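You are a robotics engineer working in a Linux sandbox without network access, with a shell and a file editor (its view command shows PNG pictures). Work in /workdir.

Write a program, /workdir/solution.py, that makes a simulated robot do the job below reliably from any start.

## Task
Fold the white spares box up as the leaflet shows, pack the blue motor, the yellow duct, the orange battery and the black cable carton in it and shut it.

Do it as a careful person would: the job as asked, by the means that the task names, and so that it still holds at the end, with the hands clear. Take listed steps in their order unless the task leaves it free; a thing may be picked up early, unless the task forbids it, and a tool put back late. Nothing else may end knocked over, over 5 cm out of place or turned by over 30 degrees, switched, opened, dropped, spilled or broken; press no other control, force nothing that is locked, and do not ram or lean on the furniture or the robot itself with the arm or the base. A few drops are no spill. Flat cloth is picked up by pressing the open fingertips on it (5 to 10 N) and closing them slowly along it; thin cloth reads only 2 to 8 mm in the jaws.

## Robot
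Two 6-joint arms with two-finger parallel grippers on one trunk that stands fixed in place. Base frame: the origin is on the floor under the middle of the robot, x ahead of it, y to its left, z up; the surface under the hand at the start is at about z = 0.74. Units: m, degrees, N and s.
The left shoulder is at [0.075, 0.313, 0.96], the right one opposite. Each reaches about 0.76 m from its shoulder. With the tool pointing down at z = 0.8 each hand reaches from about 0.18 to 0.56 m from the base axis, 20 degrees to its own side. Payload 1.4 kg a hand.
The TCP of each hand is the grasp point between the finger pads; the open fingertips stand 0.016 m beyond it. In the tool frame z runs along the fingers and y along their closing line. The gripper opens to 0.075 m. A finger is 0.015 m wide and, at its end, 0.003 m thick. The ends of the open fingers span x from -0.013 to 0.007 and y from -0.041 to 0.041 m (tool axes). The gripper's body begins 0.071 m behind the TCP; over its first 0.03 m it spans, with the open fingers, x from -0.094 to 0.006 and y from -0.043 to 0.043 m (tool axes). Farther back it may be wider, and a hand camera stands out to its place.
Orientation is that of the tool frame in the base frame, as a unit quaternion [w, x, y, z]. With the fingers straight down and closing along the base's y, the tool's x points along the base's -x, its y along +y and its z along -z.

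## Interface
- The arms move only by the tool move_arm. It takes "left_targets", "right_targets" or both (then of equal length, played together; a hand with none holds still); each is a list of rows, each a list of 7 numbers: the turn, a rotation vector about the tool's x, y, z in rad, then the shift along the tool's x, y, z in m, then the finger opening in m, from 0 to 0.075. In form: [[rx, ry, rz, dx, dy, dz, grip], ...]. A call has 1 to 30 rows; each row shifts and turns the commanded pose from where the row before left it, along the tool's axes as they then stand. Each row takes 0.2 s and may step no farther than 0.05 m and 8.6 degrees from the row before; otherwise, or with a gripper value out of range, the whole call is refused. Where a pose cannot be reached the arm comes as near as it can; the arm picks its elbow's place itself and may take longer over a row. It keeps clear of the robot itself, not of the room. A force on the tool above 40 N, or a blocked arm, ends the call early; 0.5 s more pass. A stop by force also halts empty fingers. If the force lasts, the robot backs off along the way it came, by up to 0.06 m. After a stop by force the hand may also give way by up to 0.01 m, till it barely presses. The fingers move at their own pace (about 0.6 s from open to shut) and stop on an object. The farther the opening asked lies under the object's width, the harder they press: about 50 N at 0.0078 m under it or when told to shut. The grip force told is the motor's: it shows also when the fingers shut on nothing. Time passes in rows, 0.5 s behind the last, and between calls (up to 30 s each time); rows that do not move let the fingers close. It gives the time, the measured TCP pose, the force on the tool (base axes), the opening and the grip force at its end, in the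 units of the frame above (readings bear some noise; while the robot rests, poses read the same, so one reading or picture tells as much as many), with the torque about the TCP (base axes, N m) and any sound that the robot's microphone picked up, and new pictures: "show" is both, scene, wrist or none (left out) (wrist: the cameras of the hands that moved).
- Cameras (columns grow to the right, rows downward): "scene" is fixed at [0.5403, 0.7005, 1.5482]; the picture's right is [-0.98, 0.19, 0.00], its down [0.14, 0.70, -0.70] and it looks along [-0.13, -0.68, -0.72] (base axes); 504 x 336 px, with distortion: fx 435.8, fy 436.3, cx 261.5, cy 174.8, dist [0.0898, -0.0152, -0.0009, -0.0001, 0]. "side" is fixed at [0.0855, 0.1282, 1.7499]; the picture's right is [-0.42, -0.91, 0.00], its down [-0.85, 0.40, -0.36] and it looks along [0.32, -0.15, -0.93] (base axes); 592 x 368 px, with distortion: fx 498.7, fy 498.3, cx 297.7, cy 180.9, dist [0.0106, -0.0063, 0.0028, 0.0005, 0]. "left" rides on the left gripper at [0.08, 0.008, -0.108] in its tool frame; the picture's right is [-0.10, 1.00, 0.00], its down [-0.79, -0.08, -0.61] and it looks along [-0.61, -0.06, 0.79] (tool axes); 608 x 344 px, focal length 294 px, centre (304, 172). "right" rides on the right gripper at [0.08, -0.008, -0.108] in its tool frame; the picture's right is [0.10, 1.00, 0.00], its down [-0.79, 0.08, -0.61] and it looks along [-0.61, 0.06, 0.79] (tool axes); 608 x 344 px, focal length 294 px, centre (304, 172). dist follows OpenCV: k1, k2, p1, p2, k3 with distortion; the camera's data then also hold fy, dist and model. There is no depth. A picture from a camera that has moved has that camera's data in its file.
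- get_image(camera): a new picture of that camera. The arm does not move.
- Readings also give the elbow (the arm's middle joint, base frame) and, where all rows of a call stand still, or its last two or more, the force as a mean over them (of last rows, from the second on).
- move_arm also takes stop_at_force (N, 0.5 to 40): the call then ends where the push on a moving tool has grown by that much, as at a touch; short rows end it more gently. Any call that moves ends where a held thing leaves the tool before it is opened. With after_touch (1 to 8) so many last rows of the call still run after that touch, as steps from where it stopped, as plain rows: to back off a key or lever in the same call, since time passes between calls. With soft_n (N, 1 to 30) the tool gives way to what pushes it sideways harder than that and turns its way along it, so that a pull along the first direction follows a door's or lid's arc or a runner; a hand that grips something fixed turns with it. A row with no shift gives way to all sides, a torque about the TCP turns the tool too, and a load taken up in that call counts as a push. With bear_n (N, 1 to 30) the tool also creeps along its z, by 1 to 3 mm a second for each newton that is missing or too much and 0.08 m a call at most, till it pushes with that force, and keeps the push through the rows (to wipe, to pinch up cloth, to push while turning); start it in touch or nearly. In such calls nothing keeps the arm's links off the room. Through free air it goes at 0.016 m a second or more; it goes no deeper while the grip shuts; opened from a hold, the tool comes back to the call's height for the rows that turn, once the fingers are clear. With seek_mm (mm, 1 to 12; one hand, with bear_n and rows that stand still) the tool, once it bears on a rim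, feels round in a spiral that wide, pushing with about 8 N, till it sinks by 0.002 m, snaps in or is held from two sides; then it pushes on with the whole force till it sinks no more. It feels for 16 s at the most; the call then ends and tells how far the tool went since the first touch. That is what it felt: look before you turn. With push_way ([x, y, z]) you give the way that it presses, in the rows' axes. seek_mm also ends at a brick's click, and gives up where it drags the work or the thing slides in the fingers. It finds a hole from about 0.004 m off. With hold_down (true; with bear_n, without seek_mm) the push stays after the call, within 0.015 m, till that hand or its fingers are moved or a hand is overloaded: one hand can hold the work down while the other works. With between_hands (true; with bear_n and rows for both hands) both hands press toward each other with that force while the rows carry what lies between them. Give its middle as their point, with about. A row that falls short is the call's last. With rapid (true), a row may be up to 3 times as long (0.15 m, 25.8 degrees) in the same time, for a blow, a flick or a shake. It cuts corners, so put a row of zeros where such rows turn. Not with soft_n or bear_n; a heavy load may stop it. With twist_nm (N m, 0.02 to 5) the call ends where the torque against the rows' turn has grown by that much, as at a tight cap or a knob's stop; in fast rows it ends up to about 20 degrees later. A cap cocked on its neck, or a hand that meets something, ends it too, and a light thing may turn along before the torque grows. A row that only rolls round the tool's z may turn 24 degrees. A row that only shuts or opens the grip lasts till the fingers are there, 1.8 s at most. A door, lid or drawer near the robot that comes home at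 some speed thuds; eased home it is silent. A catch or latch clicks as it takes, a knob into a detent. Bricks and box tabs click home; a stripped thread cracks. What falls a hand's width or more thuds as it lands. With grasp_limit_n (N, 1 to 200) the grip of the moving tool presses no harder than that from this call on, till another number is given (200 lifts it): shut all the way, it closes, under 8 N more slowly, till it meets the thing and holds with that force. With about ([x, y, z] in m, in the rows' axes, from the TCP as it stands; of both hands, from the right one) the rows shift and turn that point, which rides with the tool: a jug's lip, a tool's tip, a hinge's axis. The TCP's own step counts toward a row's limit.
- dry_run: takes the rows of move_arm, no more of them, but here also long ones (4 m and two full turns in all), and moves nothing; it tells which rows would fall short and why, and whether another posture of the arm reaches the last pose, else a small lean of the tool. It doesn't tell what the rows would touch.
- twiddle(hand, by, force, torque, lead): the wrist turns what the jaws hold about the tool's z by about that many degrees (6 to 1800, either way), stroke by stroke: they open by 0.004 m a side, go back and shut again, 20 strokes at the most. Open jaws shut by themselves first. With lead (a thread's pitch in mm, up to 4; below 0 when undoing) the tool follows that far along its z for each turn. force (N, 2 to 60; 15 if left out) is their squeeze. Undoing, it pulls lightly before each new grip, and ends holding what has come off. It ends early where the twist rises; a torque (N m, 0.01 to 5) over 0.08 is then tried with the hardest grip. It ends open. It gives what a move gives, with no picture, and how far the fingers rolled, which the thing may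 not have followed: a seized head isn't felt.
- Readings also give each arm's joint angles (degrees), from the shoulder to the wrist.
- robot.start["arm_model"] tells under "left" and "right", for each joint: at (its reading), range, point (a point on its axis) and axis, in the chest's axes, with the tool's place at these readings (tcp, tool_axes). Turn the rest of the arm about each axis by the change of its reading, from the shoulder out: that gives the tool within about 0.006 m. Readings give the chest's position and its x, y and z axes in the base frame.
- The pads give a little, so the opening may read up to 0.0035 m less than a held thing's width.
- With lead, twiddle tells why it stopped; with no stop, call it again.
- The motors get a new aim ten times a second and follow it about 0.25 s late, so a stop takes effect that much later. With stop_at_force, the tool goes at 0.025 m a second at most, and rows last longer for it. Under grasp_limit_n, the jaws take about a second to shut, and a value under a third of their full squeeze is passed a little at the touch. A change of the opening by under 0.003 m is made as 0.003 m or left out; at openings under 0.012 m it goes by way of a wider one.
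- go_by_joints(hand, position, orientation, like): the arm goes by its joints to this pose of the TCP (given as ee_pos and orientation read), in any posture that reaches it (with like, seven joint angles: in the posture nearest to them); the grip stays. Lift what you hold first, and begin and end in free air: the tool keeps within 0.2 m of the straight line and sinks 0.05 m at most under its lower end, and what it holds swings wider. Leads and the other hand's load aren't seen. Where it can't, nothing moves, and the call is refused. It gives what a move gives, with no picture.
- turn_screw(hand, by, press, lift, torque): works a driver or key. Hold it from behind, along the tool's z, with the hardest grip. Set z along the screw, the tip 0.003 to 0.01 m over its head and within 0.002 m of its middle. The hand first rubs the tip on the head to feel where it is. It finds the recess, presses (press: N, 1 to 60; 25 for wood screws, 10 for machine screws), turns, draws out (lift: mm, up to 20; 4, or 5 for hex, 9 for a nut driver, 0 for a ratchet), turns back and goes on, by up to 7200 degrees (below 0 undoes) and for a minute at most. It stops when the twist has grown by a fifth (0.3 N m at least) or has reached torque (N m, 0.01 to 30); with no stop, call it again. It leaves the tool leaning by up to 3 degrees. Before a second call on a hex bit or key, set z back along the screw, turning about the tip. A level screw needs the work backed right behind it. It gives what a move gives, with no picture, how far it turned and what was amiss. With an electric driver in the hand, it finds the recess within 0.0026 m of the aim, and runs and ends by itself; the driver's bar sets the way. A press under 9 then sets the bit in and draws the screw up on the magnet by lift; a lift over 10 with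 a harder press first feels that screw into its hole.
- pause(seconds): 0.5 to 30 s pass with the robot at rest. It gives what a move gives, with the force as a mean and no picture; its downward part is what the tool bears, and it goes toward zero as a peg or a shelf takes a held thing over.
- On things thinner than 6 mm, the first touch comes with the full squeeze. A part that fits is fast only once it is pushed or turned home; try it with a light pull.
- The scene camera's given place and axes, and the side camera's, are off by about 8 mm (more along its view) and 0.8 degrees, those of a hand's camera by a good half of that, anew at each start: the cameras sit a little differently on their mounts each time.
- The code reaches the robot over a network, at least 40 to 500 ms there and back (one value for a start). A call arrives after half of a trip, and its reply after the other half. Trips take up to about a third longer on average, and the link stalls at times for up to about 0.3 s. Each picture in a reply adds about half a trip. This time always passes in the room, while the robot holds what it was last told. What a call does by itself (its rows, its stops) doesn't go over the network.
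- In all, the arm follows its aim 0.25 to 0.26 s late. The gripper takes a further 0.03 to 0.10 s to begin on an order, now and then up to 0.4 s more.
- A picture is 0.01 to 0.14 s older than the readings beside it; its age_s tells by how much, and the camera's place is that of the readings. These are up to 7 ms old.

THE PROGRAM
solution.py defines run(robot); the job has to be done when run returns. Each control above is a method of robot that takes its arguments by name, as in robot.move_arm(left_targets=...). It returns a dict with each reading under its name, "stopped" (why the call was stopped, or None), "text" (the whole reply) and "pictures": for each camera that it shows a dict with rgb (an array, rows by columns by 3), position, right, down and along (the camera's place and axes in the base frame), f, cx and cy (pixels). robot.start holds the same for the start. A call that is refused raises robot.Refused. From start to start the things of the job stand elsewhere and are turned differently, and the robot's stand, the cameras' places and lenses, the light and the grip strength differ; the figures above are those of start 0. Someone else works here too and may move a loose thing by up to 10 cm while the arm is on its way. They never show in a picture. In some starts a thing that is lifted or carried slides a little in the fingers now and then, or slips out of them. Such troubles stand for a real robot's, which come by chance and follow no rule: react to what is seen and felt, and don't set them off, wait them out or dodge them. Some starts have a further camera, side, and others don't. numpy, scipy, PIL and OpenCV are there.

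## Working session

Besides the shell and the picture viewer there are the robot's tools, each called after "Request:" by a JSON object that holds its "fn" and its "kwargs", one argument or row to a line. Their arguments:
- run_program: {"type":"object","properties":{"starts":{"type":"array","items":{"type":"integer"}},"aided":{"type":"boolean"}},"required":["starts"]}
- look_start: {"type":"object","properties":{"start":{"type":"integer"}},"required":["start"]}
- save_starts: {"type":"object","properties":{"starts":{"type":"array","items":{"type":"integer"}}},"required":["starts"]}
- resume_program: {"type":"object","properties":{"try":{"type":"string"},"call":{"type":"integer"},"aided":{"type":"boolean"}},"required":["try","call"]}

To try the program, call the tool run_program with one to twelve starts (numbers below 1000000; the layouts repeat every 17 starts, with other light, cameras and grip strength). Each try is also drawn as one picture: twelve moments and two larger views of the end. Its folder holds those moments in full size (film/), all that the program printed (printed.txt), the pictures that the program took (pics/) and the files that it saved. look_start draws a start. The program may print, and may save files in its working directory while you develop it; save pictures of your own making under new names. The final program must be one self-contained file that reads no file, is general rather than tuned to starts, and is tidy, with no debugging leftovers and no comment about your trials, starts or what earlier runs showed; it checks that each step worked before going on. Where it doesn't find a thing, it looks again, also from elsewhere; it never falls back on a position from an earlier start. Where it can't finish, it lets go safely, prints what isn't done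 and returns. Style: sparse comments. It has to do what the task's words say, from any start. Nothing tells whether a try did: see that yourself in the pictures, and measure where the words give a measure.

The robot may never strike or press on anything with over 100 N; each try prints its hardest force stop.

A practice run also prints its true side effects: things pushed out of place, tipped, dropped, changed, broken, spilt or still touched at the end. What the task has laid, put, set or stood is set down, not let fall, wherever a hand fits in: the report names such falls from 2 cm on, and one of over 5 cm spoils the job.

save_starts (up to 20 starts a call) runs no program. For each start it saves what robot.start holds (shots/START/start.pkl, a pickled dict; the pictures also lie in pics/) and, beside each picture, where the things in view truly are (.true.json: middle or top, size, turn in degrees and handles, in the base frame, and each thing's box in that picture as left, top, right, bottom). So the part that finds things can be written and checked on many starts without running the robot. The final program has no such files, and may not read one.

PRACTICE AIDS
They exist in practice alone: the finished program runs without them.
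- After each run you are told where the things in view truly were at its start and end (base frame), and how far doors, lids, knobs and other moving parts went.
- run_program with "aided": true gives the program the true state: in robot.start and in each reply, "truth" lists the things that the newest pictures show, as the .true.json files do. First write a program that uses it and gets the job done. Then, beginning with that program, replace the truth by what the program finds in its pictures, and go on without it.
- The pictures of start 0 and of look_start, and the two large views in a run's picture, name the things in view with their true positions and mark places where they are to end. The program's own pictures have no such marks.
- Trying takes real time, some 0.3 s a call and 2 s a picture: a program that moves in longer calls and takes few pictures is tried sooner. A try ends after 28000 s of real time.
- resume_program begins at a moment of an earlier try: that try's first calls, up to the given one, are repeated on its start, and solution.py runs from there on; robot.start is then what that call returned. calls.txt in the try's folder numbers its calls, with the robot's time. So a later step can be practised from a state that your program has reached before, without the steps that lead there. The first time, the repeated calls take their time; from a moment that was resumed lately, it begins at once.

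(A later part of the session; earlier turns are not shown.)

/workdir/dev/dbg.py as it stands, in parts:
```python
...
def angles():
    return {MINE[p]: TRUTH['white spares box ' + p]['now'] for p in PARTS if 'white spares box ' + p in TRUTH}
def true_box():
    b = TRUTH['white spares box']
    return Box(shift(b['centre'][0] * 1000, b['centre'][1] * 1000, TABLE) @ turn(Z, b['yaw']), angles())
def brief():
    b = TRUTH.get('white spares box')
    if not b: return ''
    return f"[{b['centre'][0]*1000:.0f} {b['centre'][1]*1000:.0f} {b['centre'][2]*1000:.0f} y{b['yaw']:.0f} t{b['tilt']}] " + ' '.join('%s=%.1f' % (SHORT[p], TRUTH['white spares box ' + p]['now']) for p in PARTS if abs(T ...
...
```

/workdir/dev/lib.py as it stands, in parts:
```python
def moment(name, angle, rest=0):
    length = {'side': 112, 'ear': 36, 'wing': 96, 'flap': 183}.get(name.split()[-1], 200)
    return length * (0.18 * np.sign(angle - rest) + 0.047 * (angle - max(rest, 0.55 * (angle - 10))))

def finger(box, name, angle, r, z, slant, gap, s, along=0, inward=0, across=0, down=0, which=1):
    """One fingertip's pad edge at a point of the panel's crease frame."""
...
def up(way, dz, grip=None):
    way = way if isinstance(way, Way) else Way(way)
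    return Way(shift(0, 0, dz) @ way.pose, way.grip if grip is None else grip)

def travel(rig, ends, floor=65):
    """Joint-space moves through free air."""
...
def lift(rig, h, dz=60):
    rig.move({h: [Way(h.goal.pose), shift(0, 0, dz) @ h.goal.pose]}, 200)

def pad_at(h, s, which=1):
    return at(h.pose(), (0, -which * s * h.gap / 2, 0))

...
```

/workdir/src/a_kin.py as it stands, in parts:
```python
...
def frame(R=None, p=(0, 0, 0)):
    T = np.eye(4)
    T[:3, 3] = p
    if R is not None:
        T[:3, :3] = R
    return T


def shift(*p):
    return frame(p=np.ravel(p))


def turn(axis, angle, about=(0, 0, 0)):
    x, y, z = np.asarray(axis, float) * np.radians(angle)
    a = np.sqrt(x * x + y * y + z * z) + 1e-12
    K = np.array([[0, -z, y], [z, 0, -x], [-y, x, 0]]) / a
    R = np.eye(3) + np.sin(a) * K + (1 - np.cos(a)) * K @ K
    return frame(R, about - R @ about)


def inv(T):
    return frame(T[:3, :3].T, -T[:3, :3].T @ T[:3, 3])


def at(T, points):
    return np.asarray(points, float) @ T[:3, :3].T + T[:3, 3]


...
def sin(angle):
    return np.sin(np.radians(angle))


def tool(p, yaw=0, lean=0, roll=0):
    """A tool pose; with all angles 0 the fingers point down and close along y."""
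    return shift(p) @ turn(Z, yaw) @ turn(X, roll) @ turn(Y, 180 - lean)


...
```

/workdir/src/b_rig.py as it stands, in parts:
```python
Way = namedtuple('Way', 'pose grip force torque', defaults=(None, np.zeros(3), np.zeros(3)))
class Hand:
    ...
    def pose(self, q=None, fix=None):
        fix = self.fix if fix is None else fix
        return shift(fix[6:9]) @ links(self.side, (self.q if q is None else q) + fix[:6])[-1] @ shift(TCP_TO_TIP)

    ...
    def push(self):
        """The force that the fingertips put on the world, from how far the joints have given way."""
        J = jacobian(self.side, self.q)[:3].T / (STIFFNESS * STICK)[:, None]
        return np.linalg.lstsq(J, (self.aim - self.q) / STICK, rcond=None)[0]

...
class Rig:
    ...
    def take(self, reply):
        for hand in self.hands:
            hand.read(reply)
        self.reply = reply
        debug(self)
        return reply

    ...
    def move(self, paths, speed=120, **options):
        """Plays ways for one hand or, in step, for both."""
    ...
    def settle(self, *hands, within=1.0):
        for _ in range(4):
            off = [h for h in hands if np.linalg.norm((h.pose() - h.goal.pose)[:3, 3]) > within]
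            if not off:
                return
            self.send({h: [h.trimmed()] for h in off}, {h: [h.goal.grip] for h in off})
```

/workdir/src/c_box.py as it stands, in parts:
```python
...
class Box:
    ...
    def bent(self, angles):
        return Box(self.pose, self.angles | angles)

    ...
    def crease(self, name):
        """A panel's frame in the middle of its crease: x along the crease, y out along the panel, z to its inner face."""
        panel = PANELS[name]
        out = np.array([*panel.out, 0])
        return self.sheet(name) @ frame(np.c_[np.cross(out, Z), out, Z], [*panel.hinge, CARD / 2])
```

```bash
cd /workdir && cat dev/dbg.py dev/lib.py dev/e4.py mk.sh; ls dev v runs
```

```text
import pickle, os, sys
np.set_printoptions(precision=1, suppress=True, linewidth=200)
PARTS = ['left side', 'right side', 'left front ear', 'right front ear', 'left back ear', 'right back ear', 'front wall', 'wall top', 'inner wall', 'back wall', 'lid', 'left lid wing', 'right lid wing', 'lid flap']
SHORT = dict(zip(PARTS, 'LS RS LF RF LB RB FW WT IW BW LID LW RW FL'.split()))
MINE = {p: p.replace('lid wing', 'wing').replace('lid flap', 'flap') for p in PARTS}
LOG = []; TRUTH = {}
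def note(reply):
    for t in reply.get('truth') or []: TRUTH[t['name']] = t
def debug(rig):
    r = rig.reply; note(r)
    for line in r['text'].splitlines():
        if any(w in line for w in ('sound', 'heard', 'reach', 'clear', 'click', 'thud')): print('  !', line[:200])
    if r['stopped']: print('  ! stopped', r['stopped'][:150])
    LOG.append({h.name: (h.q, h.aim.copy(), h.force, h.gap) for h in rig.hands} | {'truth': r.get('truth')})
def angles():
    return {MINE[p]: TRUTH['white spares box ' + p]['now'] for p in PARTS if 'white spares box ' + p in TRUTH}
def true_box():
    b = TRUTH['white spares box']
    return Box(shift(b['centre'][0] * 1000, b['centre'][1] * 1000, TABLE) @ turn(Z, b['yaw']), angles())
def brief():
    b = TRUTH.get('white spares box')
    if not b: return ''
    return f"[{b['centre'][0]*1000:.0f} {b['centre'][1]*1000:.0f} {b['centre'][2]*1000:.0f} y{b['yaw']:.0f} t{b['tilt']}] " + ' '.join('%s=%.1f' % (SHORT[p], TRUTH['white spares box ' + p]['now']) for p in PARTS if abs(TRUTH.get('white spares box ' + p, {'now': 0})['now']) > 0.7)
def run(robot):
    note(robot.start)
    try:
        main(robot)
    finally:
        pickle.dump(LOG, open('log.pkl', 'wb'))
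def harness(robot):
    rig = Rig(robot); L, R = rig.left, rig.right
    L.fix[:9] = [-0.6, -0.1, 0.3, -1.8, 0, 0.8, -7.9, -3.6, 3.1]
    R.fix[:9] = [0.6, 0.4, 0, -4.1, 1, 0.4, -15.2, -3.3, 3.0]
    for h in rig.hands: h.rest()
    return rig, L, R
def mark(rig, name):
    pickle.dump(([(h.fix, h.aim, h.goal._asdict()) for h in rig.hands], TRUTH), open(name + '.pkl', 'wb'))
    print('MARK', name, 'time', rig.reply['time'], 'calls', len(LOG))
def restore(rig, path):
    hands, truth = pickle.load(open('/workdir/runs/' + path + '.pkl', 'rb'))
    TRUTH.update(truth); note(rig.robot.start)
    for h, (fix, aim, goal) in zip(rig.hands, hands): h.fix, h.aim, h.goal = fix, aim, Way(**goal)

def moment(name, angle, rest=0):
    length = {'side': 112, 'ear': 36, 'wing': 96, 'flap': 183}.get(name.split()[-1], 200)
    return length * (0.18 * np.sign(angle - rest) + 0.047 * (angle - max(rest, 0.55 * (angle - 10))))

def finger(box, name, angle, r, z, slant, gap, s, along=0, inward=0, across=0, down=0, which=1):
    """One fingertip's pad edge at a point of the panel's crease frame."""
    flat = box.bent({name: 0}).crease(name)
    C = box.bent({name: angle}).crease(name)
    R = flat[:3, :3] @ turn(X, -slant)[:3, :3] @ np.diag([s, -s, -1])
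    pad = np.array([0, -which * s * gap / 2, 0])
    F = C[:3, :3] @ [0, -inward, across] - down * flat[:3, 2]
    return Way(frame(R, at(C, (along, r, z))) @ shift(-pad), gap, F, np.cross(R @ pad, F))

def up(way, dz, grip=None):
    way = way if isinstance(way, Way) else Way(way)
    return Way(shift(0, 0, dz) @ way.pose, way.grip if grip is None else grip)

def travel(rig, ends, floor=65):
    """Joint-space moves through free air."""
    paths = {}
    for h, end in ends.items():
        end = end if isinstance(end, Way) else Way(end)
        q0, q1 = h.joints(h.goal.pose), h.joints(end.pose)
        if margin(q1) < 0.2: raise Trouble(f'{h.name} cannot reach {end.pose[:3,3]} {q1}')
        t = np.linspace(0, 1, 9)[1:]
        for bump in range(0, 40, 3):
            poses = [h.pose(q0 + (q1 - q0) * u - bump * np.sin(np.pi * u) * np.eye(6)[1]) for u in t]
            if min(T[2, 3] for T in poses[:-1]) >= min(TABLE + floor, h.goal.pose[2, 3], end.pose[2, 3]) - 1: break
        g = h.goal.grip if end.grip is None else end.grip
        paths[h] = [Way(T, h.goal.grip + (g - h.goal.grip) * u) for T, u in zip(poses, t)]
    rig.move(paths, 230)

def press(rig, h, T, f):
    travel(rig, {h: up(T, 60, 0)})
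    rig.move({h: [up(T, 7)]}, 200)
    rig.move({h: [T, Way(T, 0, -f * Z)]}, 40)

def lift(rig, h, dz=60):
    rig.move({h: [Way(h.goal.pose), shift(0, 0, dz) @ h.goal.pose]}, 200)

def pad_at(h, s, which=1):
    return at(h.pose(), (0, -which * s * h.gap / 2, 0))

def prise(rig, h, box, name, reach, s, height, pull, N=8, g=30):
    """Lifts a flat panel's edge by friction so that it stays a little off the table."""
    f = lambda *a, **k: finger(box, name, *a, 10, g, s, **k)
    flat = inv(box.bent({name: 0}).crease(name))
    travel(rig, {h: up(f(0, reach + 6, -1.5), 60)})
    rig.move({h: [f(0, reach + 6, 5)]}, 200); rig.settle(h, within=1.5)
    rig.move({h: [f(0, reach + 6, -1.5), f(0, reach + 5, -1.5, down=6)]}, 25)
    z0 = at(flat, pad_at(h, s))[2]
    rig.move({h: [f(0, reach, -1.5, down=3, inward=3), f(0, reach - 3, -1.5, down=3, inward=N)]}, 20)
    print('edge', at(flat, pad_at(h, s)), z0)
    extra = 1.5; want = np.degrees(np.arcsin(height / reach))
    for a in (want / 2, want, want, want):
        rig.move({h: [f(a, reach - 3, -1.5, inward=N, across=pull + extra)]}, 25)
        p = at(flat, pad_at(h, s)); z = p[2] - z0
        print('  prise', p, h.push(), brief())
        if z > height - 2.5: break
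        extra += 0.45 * (reach * sin(a) - z)
    rig.move({h: [f(want * 0.3, reach, -1.5, inward=2), f(want * 0.3, reach + 10, -1.5)]}, 50)
    print('prised', brief())
    return z0

def fold_side(rig, h, holder, name):
    box = true_box().bent({name: 0}); sg = 1 if name[0] == 'r' else -1; s = sg; g = 30
    press(rig, holder, box.pose @ tool((-45 * sg, 0, 2), 90, 0, -25 * sg), 30)
    z0 = prise(rig, h, box, name, 41.5, s, 23, 3.5)
    f = lambda *a, **k: finger(box, name, *a, g, s, **k)
    rig.move({h: [f(0, 52, 5, 32), f(0, 50, z0 + 2, 32)]}, 60); rig.settle(h)
    rig.move({h: [f(0, 34, z0 + 2, 32, inward=1)]}, 25); print('scoop', at(inv(box.pose), pad_at(h, s)), brief())
    arc = lambda a, rest=0: f(a, 32, np.interp(a, [90, 150], [-1.5, -3]), np.interp(a, [70, 150], [32, 10]), across=max(moment(name, a, rest), 0) / 32 + np.interp(a, [135, 150], [0, 10]))
    for aa in ((15, 30, 45, 60), (75, 90, 105), (120, 135), (143, 150)):
        rig.move({h: [arc(a) for a in aa]}, 50); print(aa[-1], at(inv(box.pose), pad_at(h, s)), h.push(), brief())
    rig.take(rig.robot.pause(seconds=3)); print(brief())
    rig.move({h: [arc(a, 87) for a in (135, 120, 105, 90, 80)] + [up(arc(75), 40)]}, 100); print('side done', brief())
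    lift(rig, holder)

def fold_ear(rig, h, name, s, to, hold):
    box = true_box(); a0 = box.angles[name]
    def way(a, g, z=0, m=0):
        C = box.bent({name: a}).crease(name); sg = np.sign(C[2, 0])
        R = C[:3, :3] @ np.array([[0, -s, 0], [0, 0, sg * s], [-sg, 0, 0]]).T
        return Way(frame(R, at(C, (sg * (3 + z), 37 if 'front' in name else 35, 0))), g, 0 * Z, m * C[:3, 0])
    travel(rig, {h: way(a0, 30, 45)})
    rig.move({h: [way(a0, 30, 20)]}, 200); rig.settle(h, within=1.5)
    rig.move({h: [way(a0, 30), way(a0, 0), way(a0, 0)]}, 80); print('ear gap', h.gap, brief())
    rig.move({h: [way(a, 0, 0, moment(name, a, -20)) for a in np.linspace(a0, to, 8)[1:]]}, 100); print(h.push(), brief())
    rig.take(rig.robot.pause(seconds=hold))
    rig.move({h: [way(a, 0, 0, (a - 88) * 1.7) for a in np.linspace(to, 92, 4)[1:]] + [way(92, 25), way(92, 25, 45)]}, 100); print('ear done', brief())

def drag(rig, h, spot, target, yaw):
    box = true_box(); grip = inv(box.pose) @ tool(at(box.pose, (*spot, 2)), yaw)
    A, B = box.pose @ grip, target @ grip
    way = unit(B[:3, 3] - A[:3, 3]); sense = np.sign(spin(B @ inv(A))[2])
    travel(rig, {h: up(A, 60, 60)}); rig.move({h: [up(A, 7)]}, 200); rig.move({h: [A, Way(A, 60, -8 * Z)]}, 40)
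    rig.move({h: [Way(blend(A, B, t), 60, -8 * Z + 1.5 * way, sense * 90 * Z) for t in (0.03, 0.5, 1)] + [Way(B, 60, -8 * Z)]}, 60)
    lift(rig, h); print('dragged', brief())
def main(robot):
    rig,L,R=harness(robot)
    fold_side(rig,R,L,'right side');mark(rig,'a')
    fold_side(rig,L,R,'left side');mark(rig,'b')
#!/bin/bash
cat src/a_kin.py src/b_rig.py src/c_box.py dev/dbg.py "$@" > solution.py
dev:
a2.py
a3.py
dbg.py
e1.py
e2.py
e3.py
e4.py
fit0.py
kin.py
lib.py
motion.py
stiff.py
tips.py
top.py

runs:
002_start0
003_start0
004_start13
004_start14
005_start13
006_start13
007_start13
008_start13
009_start13
010_start13
011_start13
012_start13
013_start13
014_start13
015_start13
016_start13

v:
a.png
all_scene.png
all_side.png
blank.npy
cal.pkl
f_13_103.png
f_13_108.png
f_13_113.png
f_13_118.png
f_13_12.png
f_13_123.png
f_13_128.png
f_13_133.png
f_13_138.png
f_13_17.png
f_13_2.png
f_13_22.png
f_13_27.png
f_13_32.png
f_13_37.png
f_13_42.png
f_13_47.png
f_13_52.png
f_13_57.png
f_13_62.png
f_13_67.png
f_13_7.png
f_13_73.png
f_13_78.png
f_13_83.png
f_13_88.png
f_13_93.png
f_13_98.png
f_14_103.png
f_14_108.png
f_14_113.png
f_14_118.png
f_14_12.png
f_14_123.png
f_14_128.png
f_14_133.png
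f_14_138.png
f_14_17.png
f_14_2.png
f_14_22.png
f_14_27.png
f_14_32.png
f_14_37.png
f_14_42.png
f_14_47.png
f_14_52.png
f_14_57.png
f_14_62.png
f_14_67.png
f_14_7.png
f_14_73.png
f_14_78.png
f_14_83.png
f_14_88.png
f_14_93.png
f_14_98.png
s0_left.png
s0_right.png
s0_scene.png
s0_side.png
top.png
```

View /workdir/v/s0_side.png

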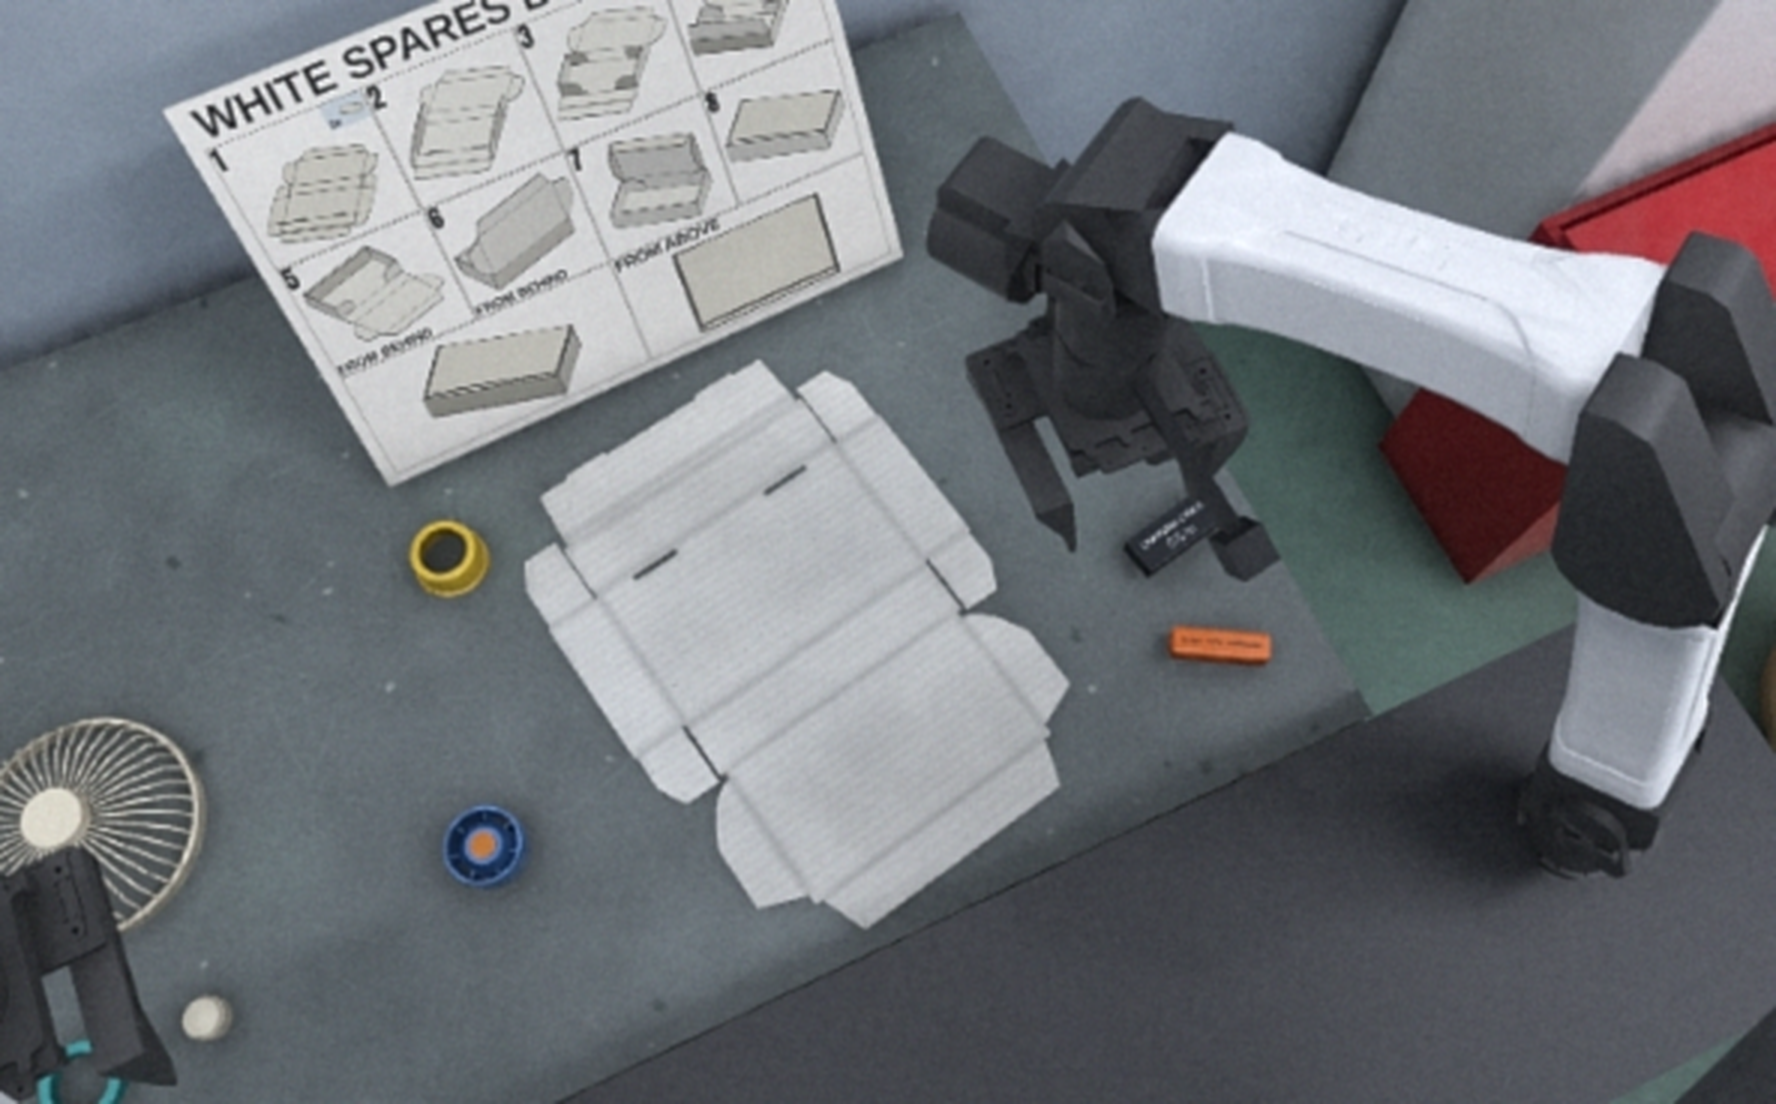

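View /workdir/v/top.png

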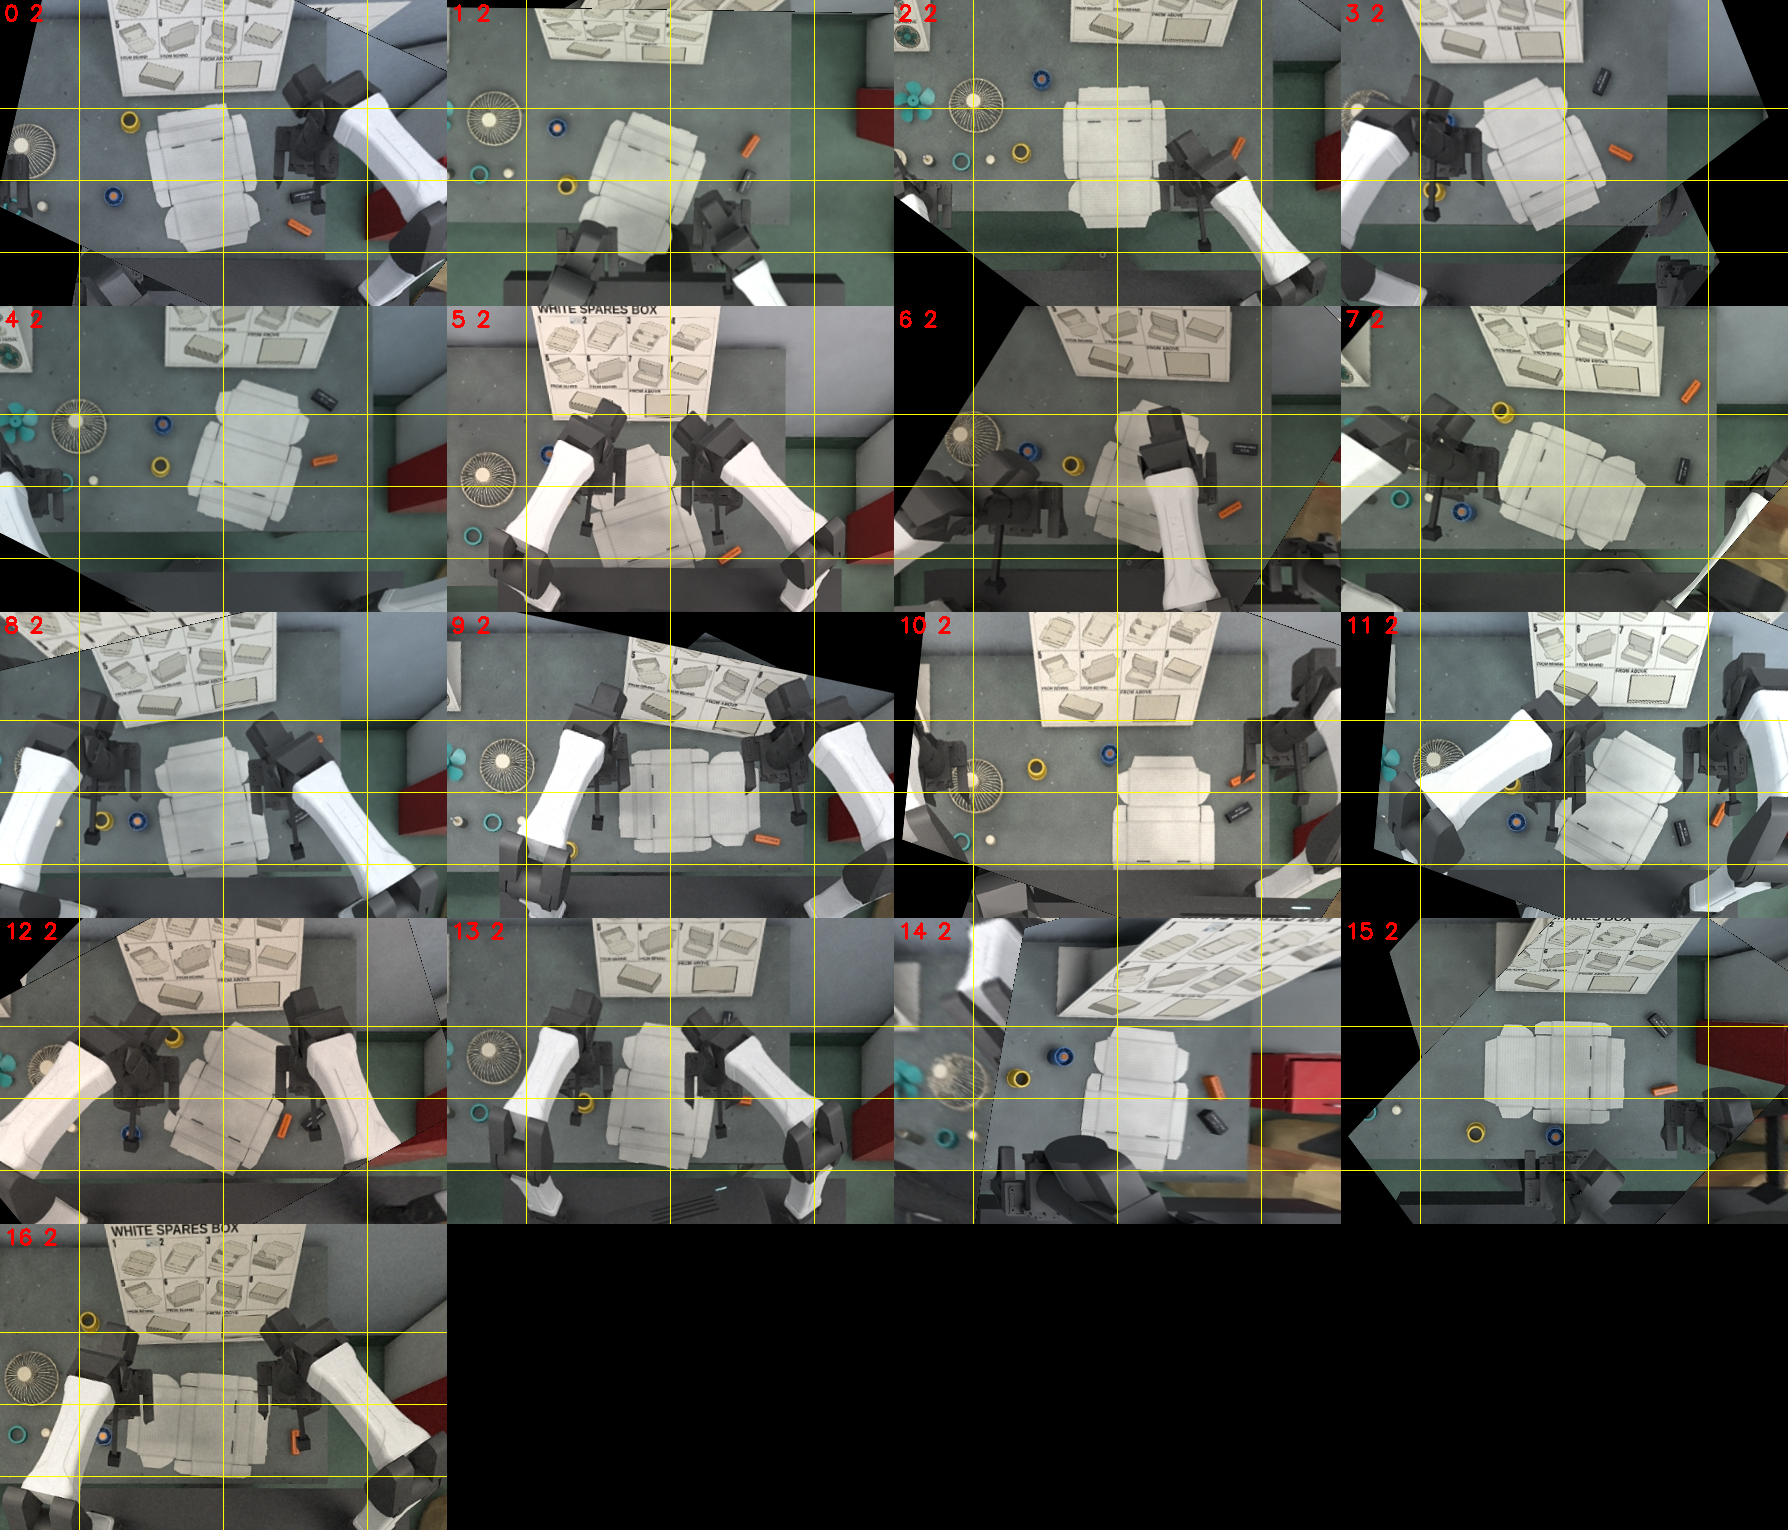

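```bash
cd /workdir && ls shots/13 shots/13/pics; cat shots/13/pics/000_side.true.json | head -150; cat runs/016_start13/printed.txt | tail -40
```

```text
shots/13:
pics
start.pkl

shots/13/pics:
000_left.json
000_left.png
000_left.true.json
000_right.json
000_right.png
000_right.true.json
000_scene.json
000_scene.png
000_scene.true.json
000_side.json
000_side.png
000_side.true.json
{"time_s": 0.0, "things": [{"name": "white spares box", "centre": [0.365, 0.034, 0.741], "size": [0.203, 0.118, 0.003], "yaw": -98.0, "tilt": 0, "foot_top_z": [0.74, 0.743], "box": [268, 191, 351, 246]}, {"name": "blue motor", "centre": [0.445, 0.357, 0.754], "size": [0.05, 0.05, 0.028], "yaw": -2.0, "tilt": 0, "foot_top_z": [0.74, 0.768]}, {"name": "white spares box inside", "top": [0.367, 0.034, 0.743], "size": [0.176, 0.081], "yaw": -98.0}, {"name": "yellow duct", "centre": [0.388, 0.245, 0.753], "size": [0.052, 0.052, 0.026], "yaw": -75.0, "tilt": 0, "foot_top_z": [0.74, 0.766], "box": [225, 196, 242, 216]}, {"name": "orange battery", "centre": [0.396, -0.182, 0.75], "size": [0.068, 0.02, 0.02], "yaw": -99.0, "tilt": 0, "foot_top_z": [0.74, 0.76], "box": [389, 205, 404, 215]}, {"name": "black cable carton", "centre": [0.605, -0.148, 0.749], "size": [0.068, 0.028, 0.018], "yaw": 174.0, "tilt": 0, "foot_top_z": [0.74, 0.758], "box": [372, 126, 383, 139]}, {"name": "white spares box right side", "centre": [0.347, -0.087, 0.741], "moves": "turns", "axis": [-0.99, 0.15, 0.0], "pivot": [0.35, -0.067, 0.741], "now": 0.0, "shut_open": [90.0, 0.0], "box": [344, 205, 366, 248]}, {"name": "white spares box right front ear", "centre": [0.267, -0.075, 0.741], "handles": [[0.248, -0.068, 0.741]], "moves": "turns", "axis": [0.15, 0.99, 0.0], "pivot": [0.292, -0.08, 0.741], "now": -0.0, "shut_open": [90.0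, 0.0], "box": [343, 245, 359, 266]}, {"name": "white spares box left front ear", "centre": [0.302, 0.166, 0.741], "handles": [[0.282, 0.161, 0.741]], "moves": "turns", "axis": [0.15, 0.99, 0.0], "pivot": [0.328, 0.163, 0.741], "now": -0.0, "shut_open": [90.0, 0.0], "box": [251, 228, 267, 249]}, {"name": "white spares box left side", "centre": [0.383, 0.155, 0.741], "moves": "turns", "axis": [0.99, -0.15, 0.0], "pivot": [0.38, 0.134, 0.741], "now": 0.0, "shut_open": [90.0, 0.0], "box": [253, 189, 277, 231]}, {"name": "white spares box right back ear", "centre": [0.426, -0.098, 0.741], "handles": [[0.443, -0.097, 0.741]], "moves": "turns", "axis": [-0.15, -0.99, 0.0], "pivot": [0.402, -0.096, 0.741], "now": 0.0, "shut_open": [90.0, 0.0]}, {"name": "white spares box front wall", "centre": [0.286, 0.045, 0.741], "moves": "turns", "axis": [0.15, 0.99, 0.0], "pivot": [0.307, 0.042, 0.741], "now": -0.0, "shut_open": [90.0, 0.0], "box": [264, 231, 344, 262]}, {"name": "white spares box left back ear", "centre": [0.461, 0.143, 0.741], "handles": [[0.477, 0.132, 0.741]], "moves": "turns", "axis": [-0.15, -0.99, 0.0], "pivot": [0.438, 0.147, 0.741], "now": 0.0, "shut_open": [90.0, 0.0], "box": [263, 174, 280, 191]}, {"name": "white spares box wall top", "centre": [0.263, 0.049, 0.741], "moves": "turns", "axis": [0.15, 0.99, 0.0], "pivot": [0.266, 0.048, 0.741], "now": -0.0, "shut_open": [90.0, 0.0], "box": [265, 247, 340, 263]}, {"name": "white spares box inner wall", "centre": [0.239, 0.052, 0.741], "handles": [[0.227, 0.054, 0.741]], "moves": "turns", "axis": [0.15, 0.99, 0.0], "pivot": [0.259, 0.049, 0.741], "now": -0.0, "shut_open": [90.0, 0.0], "box": [263, 249, 340, 278]}, {"name": "white spares box back wall", "centre": [0.444, 0.022, 0.741], "moves": "turns", "axis": [-0.15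, -0.99, 0.0], "pivot": [0.424, 0.025, 0.741], "now": -0.0, "shut_open": [90.0, 0.0], "box": [277, 177, 349, 204]}]}edge [-0.9 37.  -1.7] -2.8083737682688934
  prise [-1.3 34.6 10.5] [1.2 8.1 2.4] [365 34 741 y-98 t0] RS=16.8
  prise [-13.  -18.9  37.1] [0.5 0.6 1.5] [365 34 741 y-98 t0] RS=1.7
prised [365 34 741 y-98 t0] RS=1.7
scoop [140.9   0.6   0.1] [365 34 741 y-98 t0] RS=1.4
60 [93.   8.6 49.6] [ 0.1  1.3 -0.2] [365 34 741 y-98 t0] RS=3.4
105 [51.8 10.4 48.7] [-0.4  0.7 -1.5] [365 34 741 y-98 t0] RS=3.4
135 [43.9  8.5 22.9] [-0.5  0.4 -1.1] [365 34 741 y-98 t0] RS=3.4
150 [31.   8.3  3.4] [ 0.4  2.7 -6.7] [365 34 741 y-98 t0] RS=3.4
[365 34 741 y-98 t0] RS=3.4
side done [365 34 741 y-98 t0] RS=3.4
MARK a time 37.8 calls 24
edge [ 1.3 35.2  0.4] -0.20084112328174797
  prise [ 1.7 34.  10.8] [-1.3 -8.1  2.7] [365 34 741 y-98 t0] LS=13.5 RS=3.4
  prise [ 1.7 30.1 20.5] [-1.4 -8.9  1.5] [365 34 741 y-98 t0] LS=28.4 RS=3.4
prised [365 34 741 y-98 t0] LS=8.4 RS=3.4
scoop [-135.4   -1.     3.6] [365 34 741 y-98 t0] LS=9.3 RS=3.4
60 [-113.1   -1.5   34.3] [-0.9 -4.9  1.8] [365 34 741 y-98 t0] LS=64.3 RS=3.4
105 [-65.6  -0.9  37.4] [-0.3 -1.9  0.3] [365 34 741 y-98 t0] LS=88.5 RS=3.4
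135 [-47.3  -1.5  17. ] [-0.  -0.7 -1.6] [365 34 741 y-98 t0] LS=63.1 RS=3.4
150 [-36.7  -2.8   4.7] [ -0.8  -3.9 -10. ] [365 34 741 y-98 t0] LS=63.1 RS=3.4
[365 34 741 y-98 t0] LS=63.0 RS=3.4
side done [365 34 741 y-98 t0] LS=62.1 RS=3.4
MARK b time 77.9 calls 50
```

```bash
cd /workdir && cat >> dev/lib.py <<'EOF'

HOLD = {}
def press(rig, h, T, f, grip=0):
    travel(rig, {h: up(T, 60, grip)})
    rig.move({h: [up(T, 7)]}, 200)
    rig.move({h: [T]}, 25)
    rig.move({h: [Way(T, grip, -f * Z)]}, 40)
    HOLD[h] = Way(T, grip, -f * Z)

def work(rig, h, ways, speed, share=0.7):
    o = rig.left if h is rig.right else rig.right
    base = HOLD[o]
    ways = [w if isinstance(w, Way) else Way(w) for w in ways]
    return rig.move({h: ways, o: [base._replace(force=base.force - share * w.force * [1, 1, 0]) for w in ways]}, speed)

def prise(rig, h, box, name, reach, s, want, pull, N=13, g=30, along=0):
    f = lambda *a, **k: finger(box, name, *a, 10, g, s, along=along, **k)
    flat = inv(box.bent({name: 0}).crease(name))
    travel(rig, {h: up(f(0, reach + 7, -1.5), 60)})
    rig.move({h: [f(0, reach + 7, 5)]}, 200); rig.settle(h, within=1.5)
    rig.move({h: [f(0, reach + 7, -1.5), f(0, reach + 6, -1.5, down=6)]}, 25)
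    z0 = at(flat, pad_at(h, s))[2]
    work(rig, h, [f(0, reach, -1.5, down=3, inward=3), f(0, reach - 3, -1.5, down=3, inward=N)], 20)
    print('edge', at(flat, pad_at(h, s)), z0, brief())
    for a in (want / 3, 2 * want / 3, want):
        work(rig, h, [f(a, reach - 3, -1.5, inward=N, across=pull * (0.5 + 0.5 * a / want) + 1)], 25)
        print('  prise', round(a), at(flat, pad_at(h, s)), h.push(), brief())
    work(rig, h, [f(want * 0.6, reach, -1.5, inward=N / 2), f(want * 0.4, reach, -1.5, inward=1), f(want * 0.4, reach + 10, -1.5)], 50)
    print('prised', brief())
    return z0

def fold_side(rig, h, holder, name, top=143):
    box = true_box().bent({name: 0}); sg = 1 if name[0] == 'r' else -1; s = sg; g = 30
    press(rig, holder, box.pose @ tool((-45 * sg, 0, 2), 90, 0, -25 * sg), 24)
    z0 = prise(rig, h, box, name, 41.5, s, 40, 4)
    box = true_box().bent({name: 0})
    f = lambda *a, **k: finger(box, name, *a, g, s, **k)
    rig.move({h: [f(0, 52, 5, 32), f(0, 50, z0 + 3, 32)]}, 60); rig.settle(h)
    rig.move({h: [f(0, 33, z0 + 3, 32, inward=1)]}, 25); print('scoop', at(inv(box.pose), pad_at(h, s)), brief())
    def arc(a, rest=0):
        r = np.interp(a, [15, 60], [32, 26])
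        return f(a, r, np.interp(a, [90, 150], [-1.5, -3]), np.interp(a, [70, 150], [32, 10]), across=max(moment(name, a, rest), 0) / np.interp(a, [50, 70], [41, r]) + np.interp(a, [133, 150], [0, 10]))
    for aa in ((15, 30, 45, 60), (75, 90), (105,), (120,), (135,), (top,)):
        work(rig, h, [arc(a) for a in aa], 50); p = at(inv(box.bent({name: true_box().angles[name]}).crease(name)), pad_at(h, s)); print(aa[-1], p, h.push(), brief())
    rig.take(rig.robot.pause(seconds=3)); print(brief())
    work(rig, h, [arc(a, 82) for a in (135, 120, 105, 90, 78)] + [up(arc(70), 40)], 100); print('side done', brief())
    lift(rig, holder)
EOF
./mk.sh dev/lib.py dev/e4.py
```

```text
(no output)
```

Request:
{"fn": "run_program", "kwargs": {
  "starts": [13],
  "aided": true
}}

```text
start 13: the program ran to its end; ended at 83 s after 59 calls; force stops 0; side effects: none; picture: runs/017_start13/film.png
truly, at the start (base frame, m): white spares box middle [0.365, 0.034, 0.741], turned -98.0 degrees; blue motor middle [0.445, 0.357, 0.754], turned -2.0 degrees; white spares box inside top [0.367, 0.034, 0.743], turned -98.0 degrees; yellow duct middle [0.388, 0.245, 0.753], turned -75.0 degrees; orange battery middle [0.396, -0.182, 0.75], turned -99.0 degrees; black cable carton middle [0.605, -0.148, 0.749], turned 174.0 degrees; white spares box right side middle [0.347, -0.087, 0.741], turned to 0.0 degrees (shut 90.0, open 0.0); white spares box right front ear middle [0.267, -0.075, 0.741], turned to -0.0 degrees (shut 90.0, open 0.0); white spares box left front ear middle [0.302, 0.166, 0.741], turned to -0.0 degrees (shut 90.0, open 0.0); white spares box left side middle [0.383, 0.155, 0.741], turned to 0.0 degrees (shut 90.0, open 0.0);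 white spares box right back ear middle [0.426, -0.098, 0.741], turned to 0.0 degrees (shut 90.0, open 0.0); white spares box front wall middle [0.286, 0.045, 0.741], turned to -0.0 degrees (shut 90.0, open 0.0); white spares box left back ear middle [0.461, 0.143, 0.741], turned to 0.0 degrees (shut 90.0, open 0.0); white spares box wall top middle [0.263, 0.049, 0.741], turned to -0.0 degrees (shut 90.0, open 0.0); white spares box inner wall middle [0.239, 0.052, 0.741], turned to -0.0 degrees (shut 90.0, open 0.0); white spares box back wall middle [0.444, 0.022, 0.741], turned to -0.0 degrees (shut 90.0, open 0.0)
truly, at the end (base frame, m): white spares box middle [0.365, 0.034, 0.741], turned -98.0 degrees; blue motor middle [0.445, 0.357, 0.754], turned -2.0 degrees; white spares box inside top [0.367, 0.033, 0.743], turned -98.0 degrees; yellow duct middle [0.388, 0.245, 0.753], turned -75.0 degrees; orange battery middle [0.396, -0.182, 0.75], turned -99.0 degrees; black cable carton middle [0.605, -0.148, 0.749], turned 174.0 degrees; white spares box left side middle [0.383, 0.154, 0.743], turned to 3.7 degrees (shut 90.0, open 0.0); white spares box right side middle [0.348, -0.087, 0.742], turned to 0.3 degrees (shut 90.0, open 0.0); white spares box left front ear middle [0.303, 0.166, 0.743], turned to 0.0 degrees (shut 90.0, open 0.0); white spares box left back ear middle [0.461, 0.143, 0.743], turned to 0.1 degrees (shut 90.0, open 0.0); white spares box back wall middle [0.444, 0.022, 0.742], turned to 0.1 degrees (shut 90.0, open 0.0); white spares box front wall middle [0.286, 0.045, 0.742], turned to 0.0 degrees (shut 90.0, open 0.0); white spares box right back ear middle [0.426, -0.098, 0.742], turned to 0.1 degrees (shut 90.0, open 0.0);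 white spares box right front ear middle [0.267, -0.075, 0.742], turned to 0.0 degrees (shut 90.0, open 0.0); white spares box wall top middle [0.263, 0.049, 0.742], turned to -0.0 degrees (shut 90.0, open 0.0); white spares box inner wall middle [0.24, 0.052, 0.742], turned to -0.0 degrees (shut 90.0, open 0.0)
truly, parts that move: white spares box right side turns from 90 (shut) to 0 (open) degrees: 0 at the start, 0 to 13.6 on the way, 0.3 at the end; white spares box right front ear turns from 90 (shut) to 0 (open) degrees: -0 at the start, -0 to -0 on the way, 0 at the end; white spares box left front ear turns from 90 (shut) to 0 (open) degrees: -0 at the start, -0 to -0 on the way, 0 at the end; white spares box left side turns from 90 (shut) to 0 (open) degrees: 0 at the start, 0 to 16.7 on the way, 3.7 at the end; white spares box right back ear turns from 90 (shut) to 0 (open) degrees: 0 at the start, 0 to 0.1 on the way, 0.1 at the end; white spares box front wall turns from 90 (shut) to 0 (open) degrees: -0 at the start, -0 to -0 on the way, 0 at the end; white spares box left back ear turns from 90 (shut) to 0 (open) degrees: 0 at the start, 0 to 0.1 on the way, 0.1 at the end; white spares box wall top turns from 90 (shut) to 0 (open) degrees: -0 at the start, -0 to -0 on the way, -0 at the end
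edge [ 0.  34.9 -1.3] -2.897165176324279 [365 34 741 y-98 t0] 
  prise 13 [-0.5 34.6  5.7] [ 2.  12.3  1.2] [365 34 741 y-98 t0] RS=8.8
  prise 27 [-0.3 34.   8.9] [ 1.9 12.2  0.9] [365 34 741 y-98 t0] RS=13.6
  prise 40 [-17.  -38.2  38. ] [-0.1  0.2  3.2] [365 34 741 y-98 t0] 
prised [365 34 741 y-98 t0] 
scoop [141.2   0.3   0.2] [365 34 741 y-98 t0] 
60 [ -7.7 -10.7  40.4] [-0.1  0.6  0.5] [365 34 741 y-98 t0] 
90 [-12.4 -48.2  54. ] [-0.3  1.2 -1.8] [365 34 741 y-98 t0] 
105 [-13.1 -59.9  47.9] [-0.3  0.6 -1.4] [365 34 741 y-98 t0] 
120 [-12.3 -64.9  34.9] [-0.2  1.  -2.1] [365 33 741 y-98 t0] 
135 [-11.1 -68.2  18.5] [-0.4  0.2 -1.4] [365 33 741 y-98 t0] 
143 [-10.3 -74.6   4. ] [-0.   0.7 -1.8] [365 33 741 y-98 t0] 
[365 33 741 y-98 t0] 
side done [365 33 741 y-98 t0] 
MARK a time 42.2 calls 30
edge [ 3.4 34.2  0.5] -0.15393347695555804 [365 33 741 y-98 t0] 
  prise 13 [ 3.8 33.5  6.7] [ -2.3 -12.    2.8] [365 33 741 y-98 t0] LS=7.2
  prise 27 [ 3.6 32.9 10.1] [ -2.3 -12.3   2.4] [365 33 741 y-98 t0] LS=12.1
  prise 40 [ 3.7 31.9 13. ] [ -2.4 -12.4   1.4] [365 33 741 y-98 t0] LS=16.7
prised [365 33 741 y-98 t0] LS=2.2
scoop [-138.8   -1.1    4.3] [365 33 741 y-98 t0] LS=1.5
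60 [-4.9 -5.3 33.7] [ 0.1 -0.8  0.4] [365 33 741 y-98 t0] LS=3.7
90 [ -3.3 -39.3  45.4] [-0.  -0.2 -0.7] [365 33 741 y-98 t0] LS=3.7
105 [ -1.5 -49.2  41.8] [ 0.1 -0.5 -0.8] [365 33 741 y-98 t0] LS=3.7
120 [ -2.7 -55.7  28.6] [-0.1 -0.8 -1.5] [365 33 741 y-98 t0] LS=3.7
135 [ -4.2 -60.   13.7] [-0.3 -0.4 -1.5] [365 33 741 y-98 t0] LS=3.7
143 [ -4.6 -64.2   7.7] [-0.6 -2.5 -5.3] [365 33 741 y-98 t0] LS=3.7
[365 34 741 y-98 t0] LS=3.7
side done [365 34 741 y-98 t0] LS=3.7
MARK b time 83.4 calls 59
```

```bash
cd /workdir && cat >> dev/lib.py <<'EOF'

def prise(rig, h, box, name, reach, s, want, pull, N=9, g=30, along=0, slant=-3):
    C = box.bent({name: 0}).crease(name); out, upv = C[:3, 1], C[:3, 2]
    R = C[:3, :3] @ (turn(Z, 8 * s) @ turn(Y, 5 * s) @ turn(X, -slant))[:3, :3] @ np.diag([s, -s, -1])
    corner = np.array([9, -s * g / 2, 0])
    other = corner - [15, 0, 0]
    print('other corner rel', C[:3, :3].T @ R @ (other - corner))
    def f(r, z, inward=0, upward=0):
        F = -inward * out + upward * upv
        return Way(frame(R, at(C, (along, r, z - 1.5))) @ shift(-corner), g, F, np.cross(R @ corner, F))
    now = lambda: at(inv(C), at(h.pose(), corner)) + [0, 0, 1.5]
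    travel(rig, {h: up(f(reach + 7, 0), 60)})
    rig.move({h: [f(reach + 7, 6)]}, 200); rig.settle(h, within=1.5)
    rig.move({h: [f(reach + 7, 0), f(reach + 6, 0, 0, -6)]}, 25)
    z0 = now()[2]
    work(rig, h, [f(reach, z0, 3, -3), f(reach - 3, z0, N + 2, -3)], 20)
    print('edge', now(), z0, h.push(), brief())
    r0 = now()[1]; extra = 0; z = 0
    for i in range(12):
        z += 4
        work(rig, h, [f(r0 - reach + np.sqrt(reach ** 2 - min(z, 30) ** 2), z0 + z, N, 2)], 25)
        p = now(); a = true_box().angles[name]
        print('  prise', z, p, 'offset %.1f' % (p[2] - z0 - reach * sin(a)), h.push(), brief())
        if p[2] - z0 > reach * sin(want) or p[1] < r0 - 20: break
    work(rig, h, [f(reach - 3, z0 + 14, N / 2), f(reach, z0 + 9, 1), f(reach + 10, z0 + 9)], 50)
    print('prised', brief())
    return z0
EOF
./mk.sh dev/lib.py dev/e4.py
```

```text
(no output)
```

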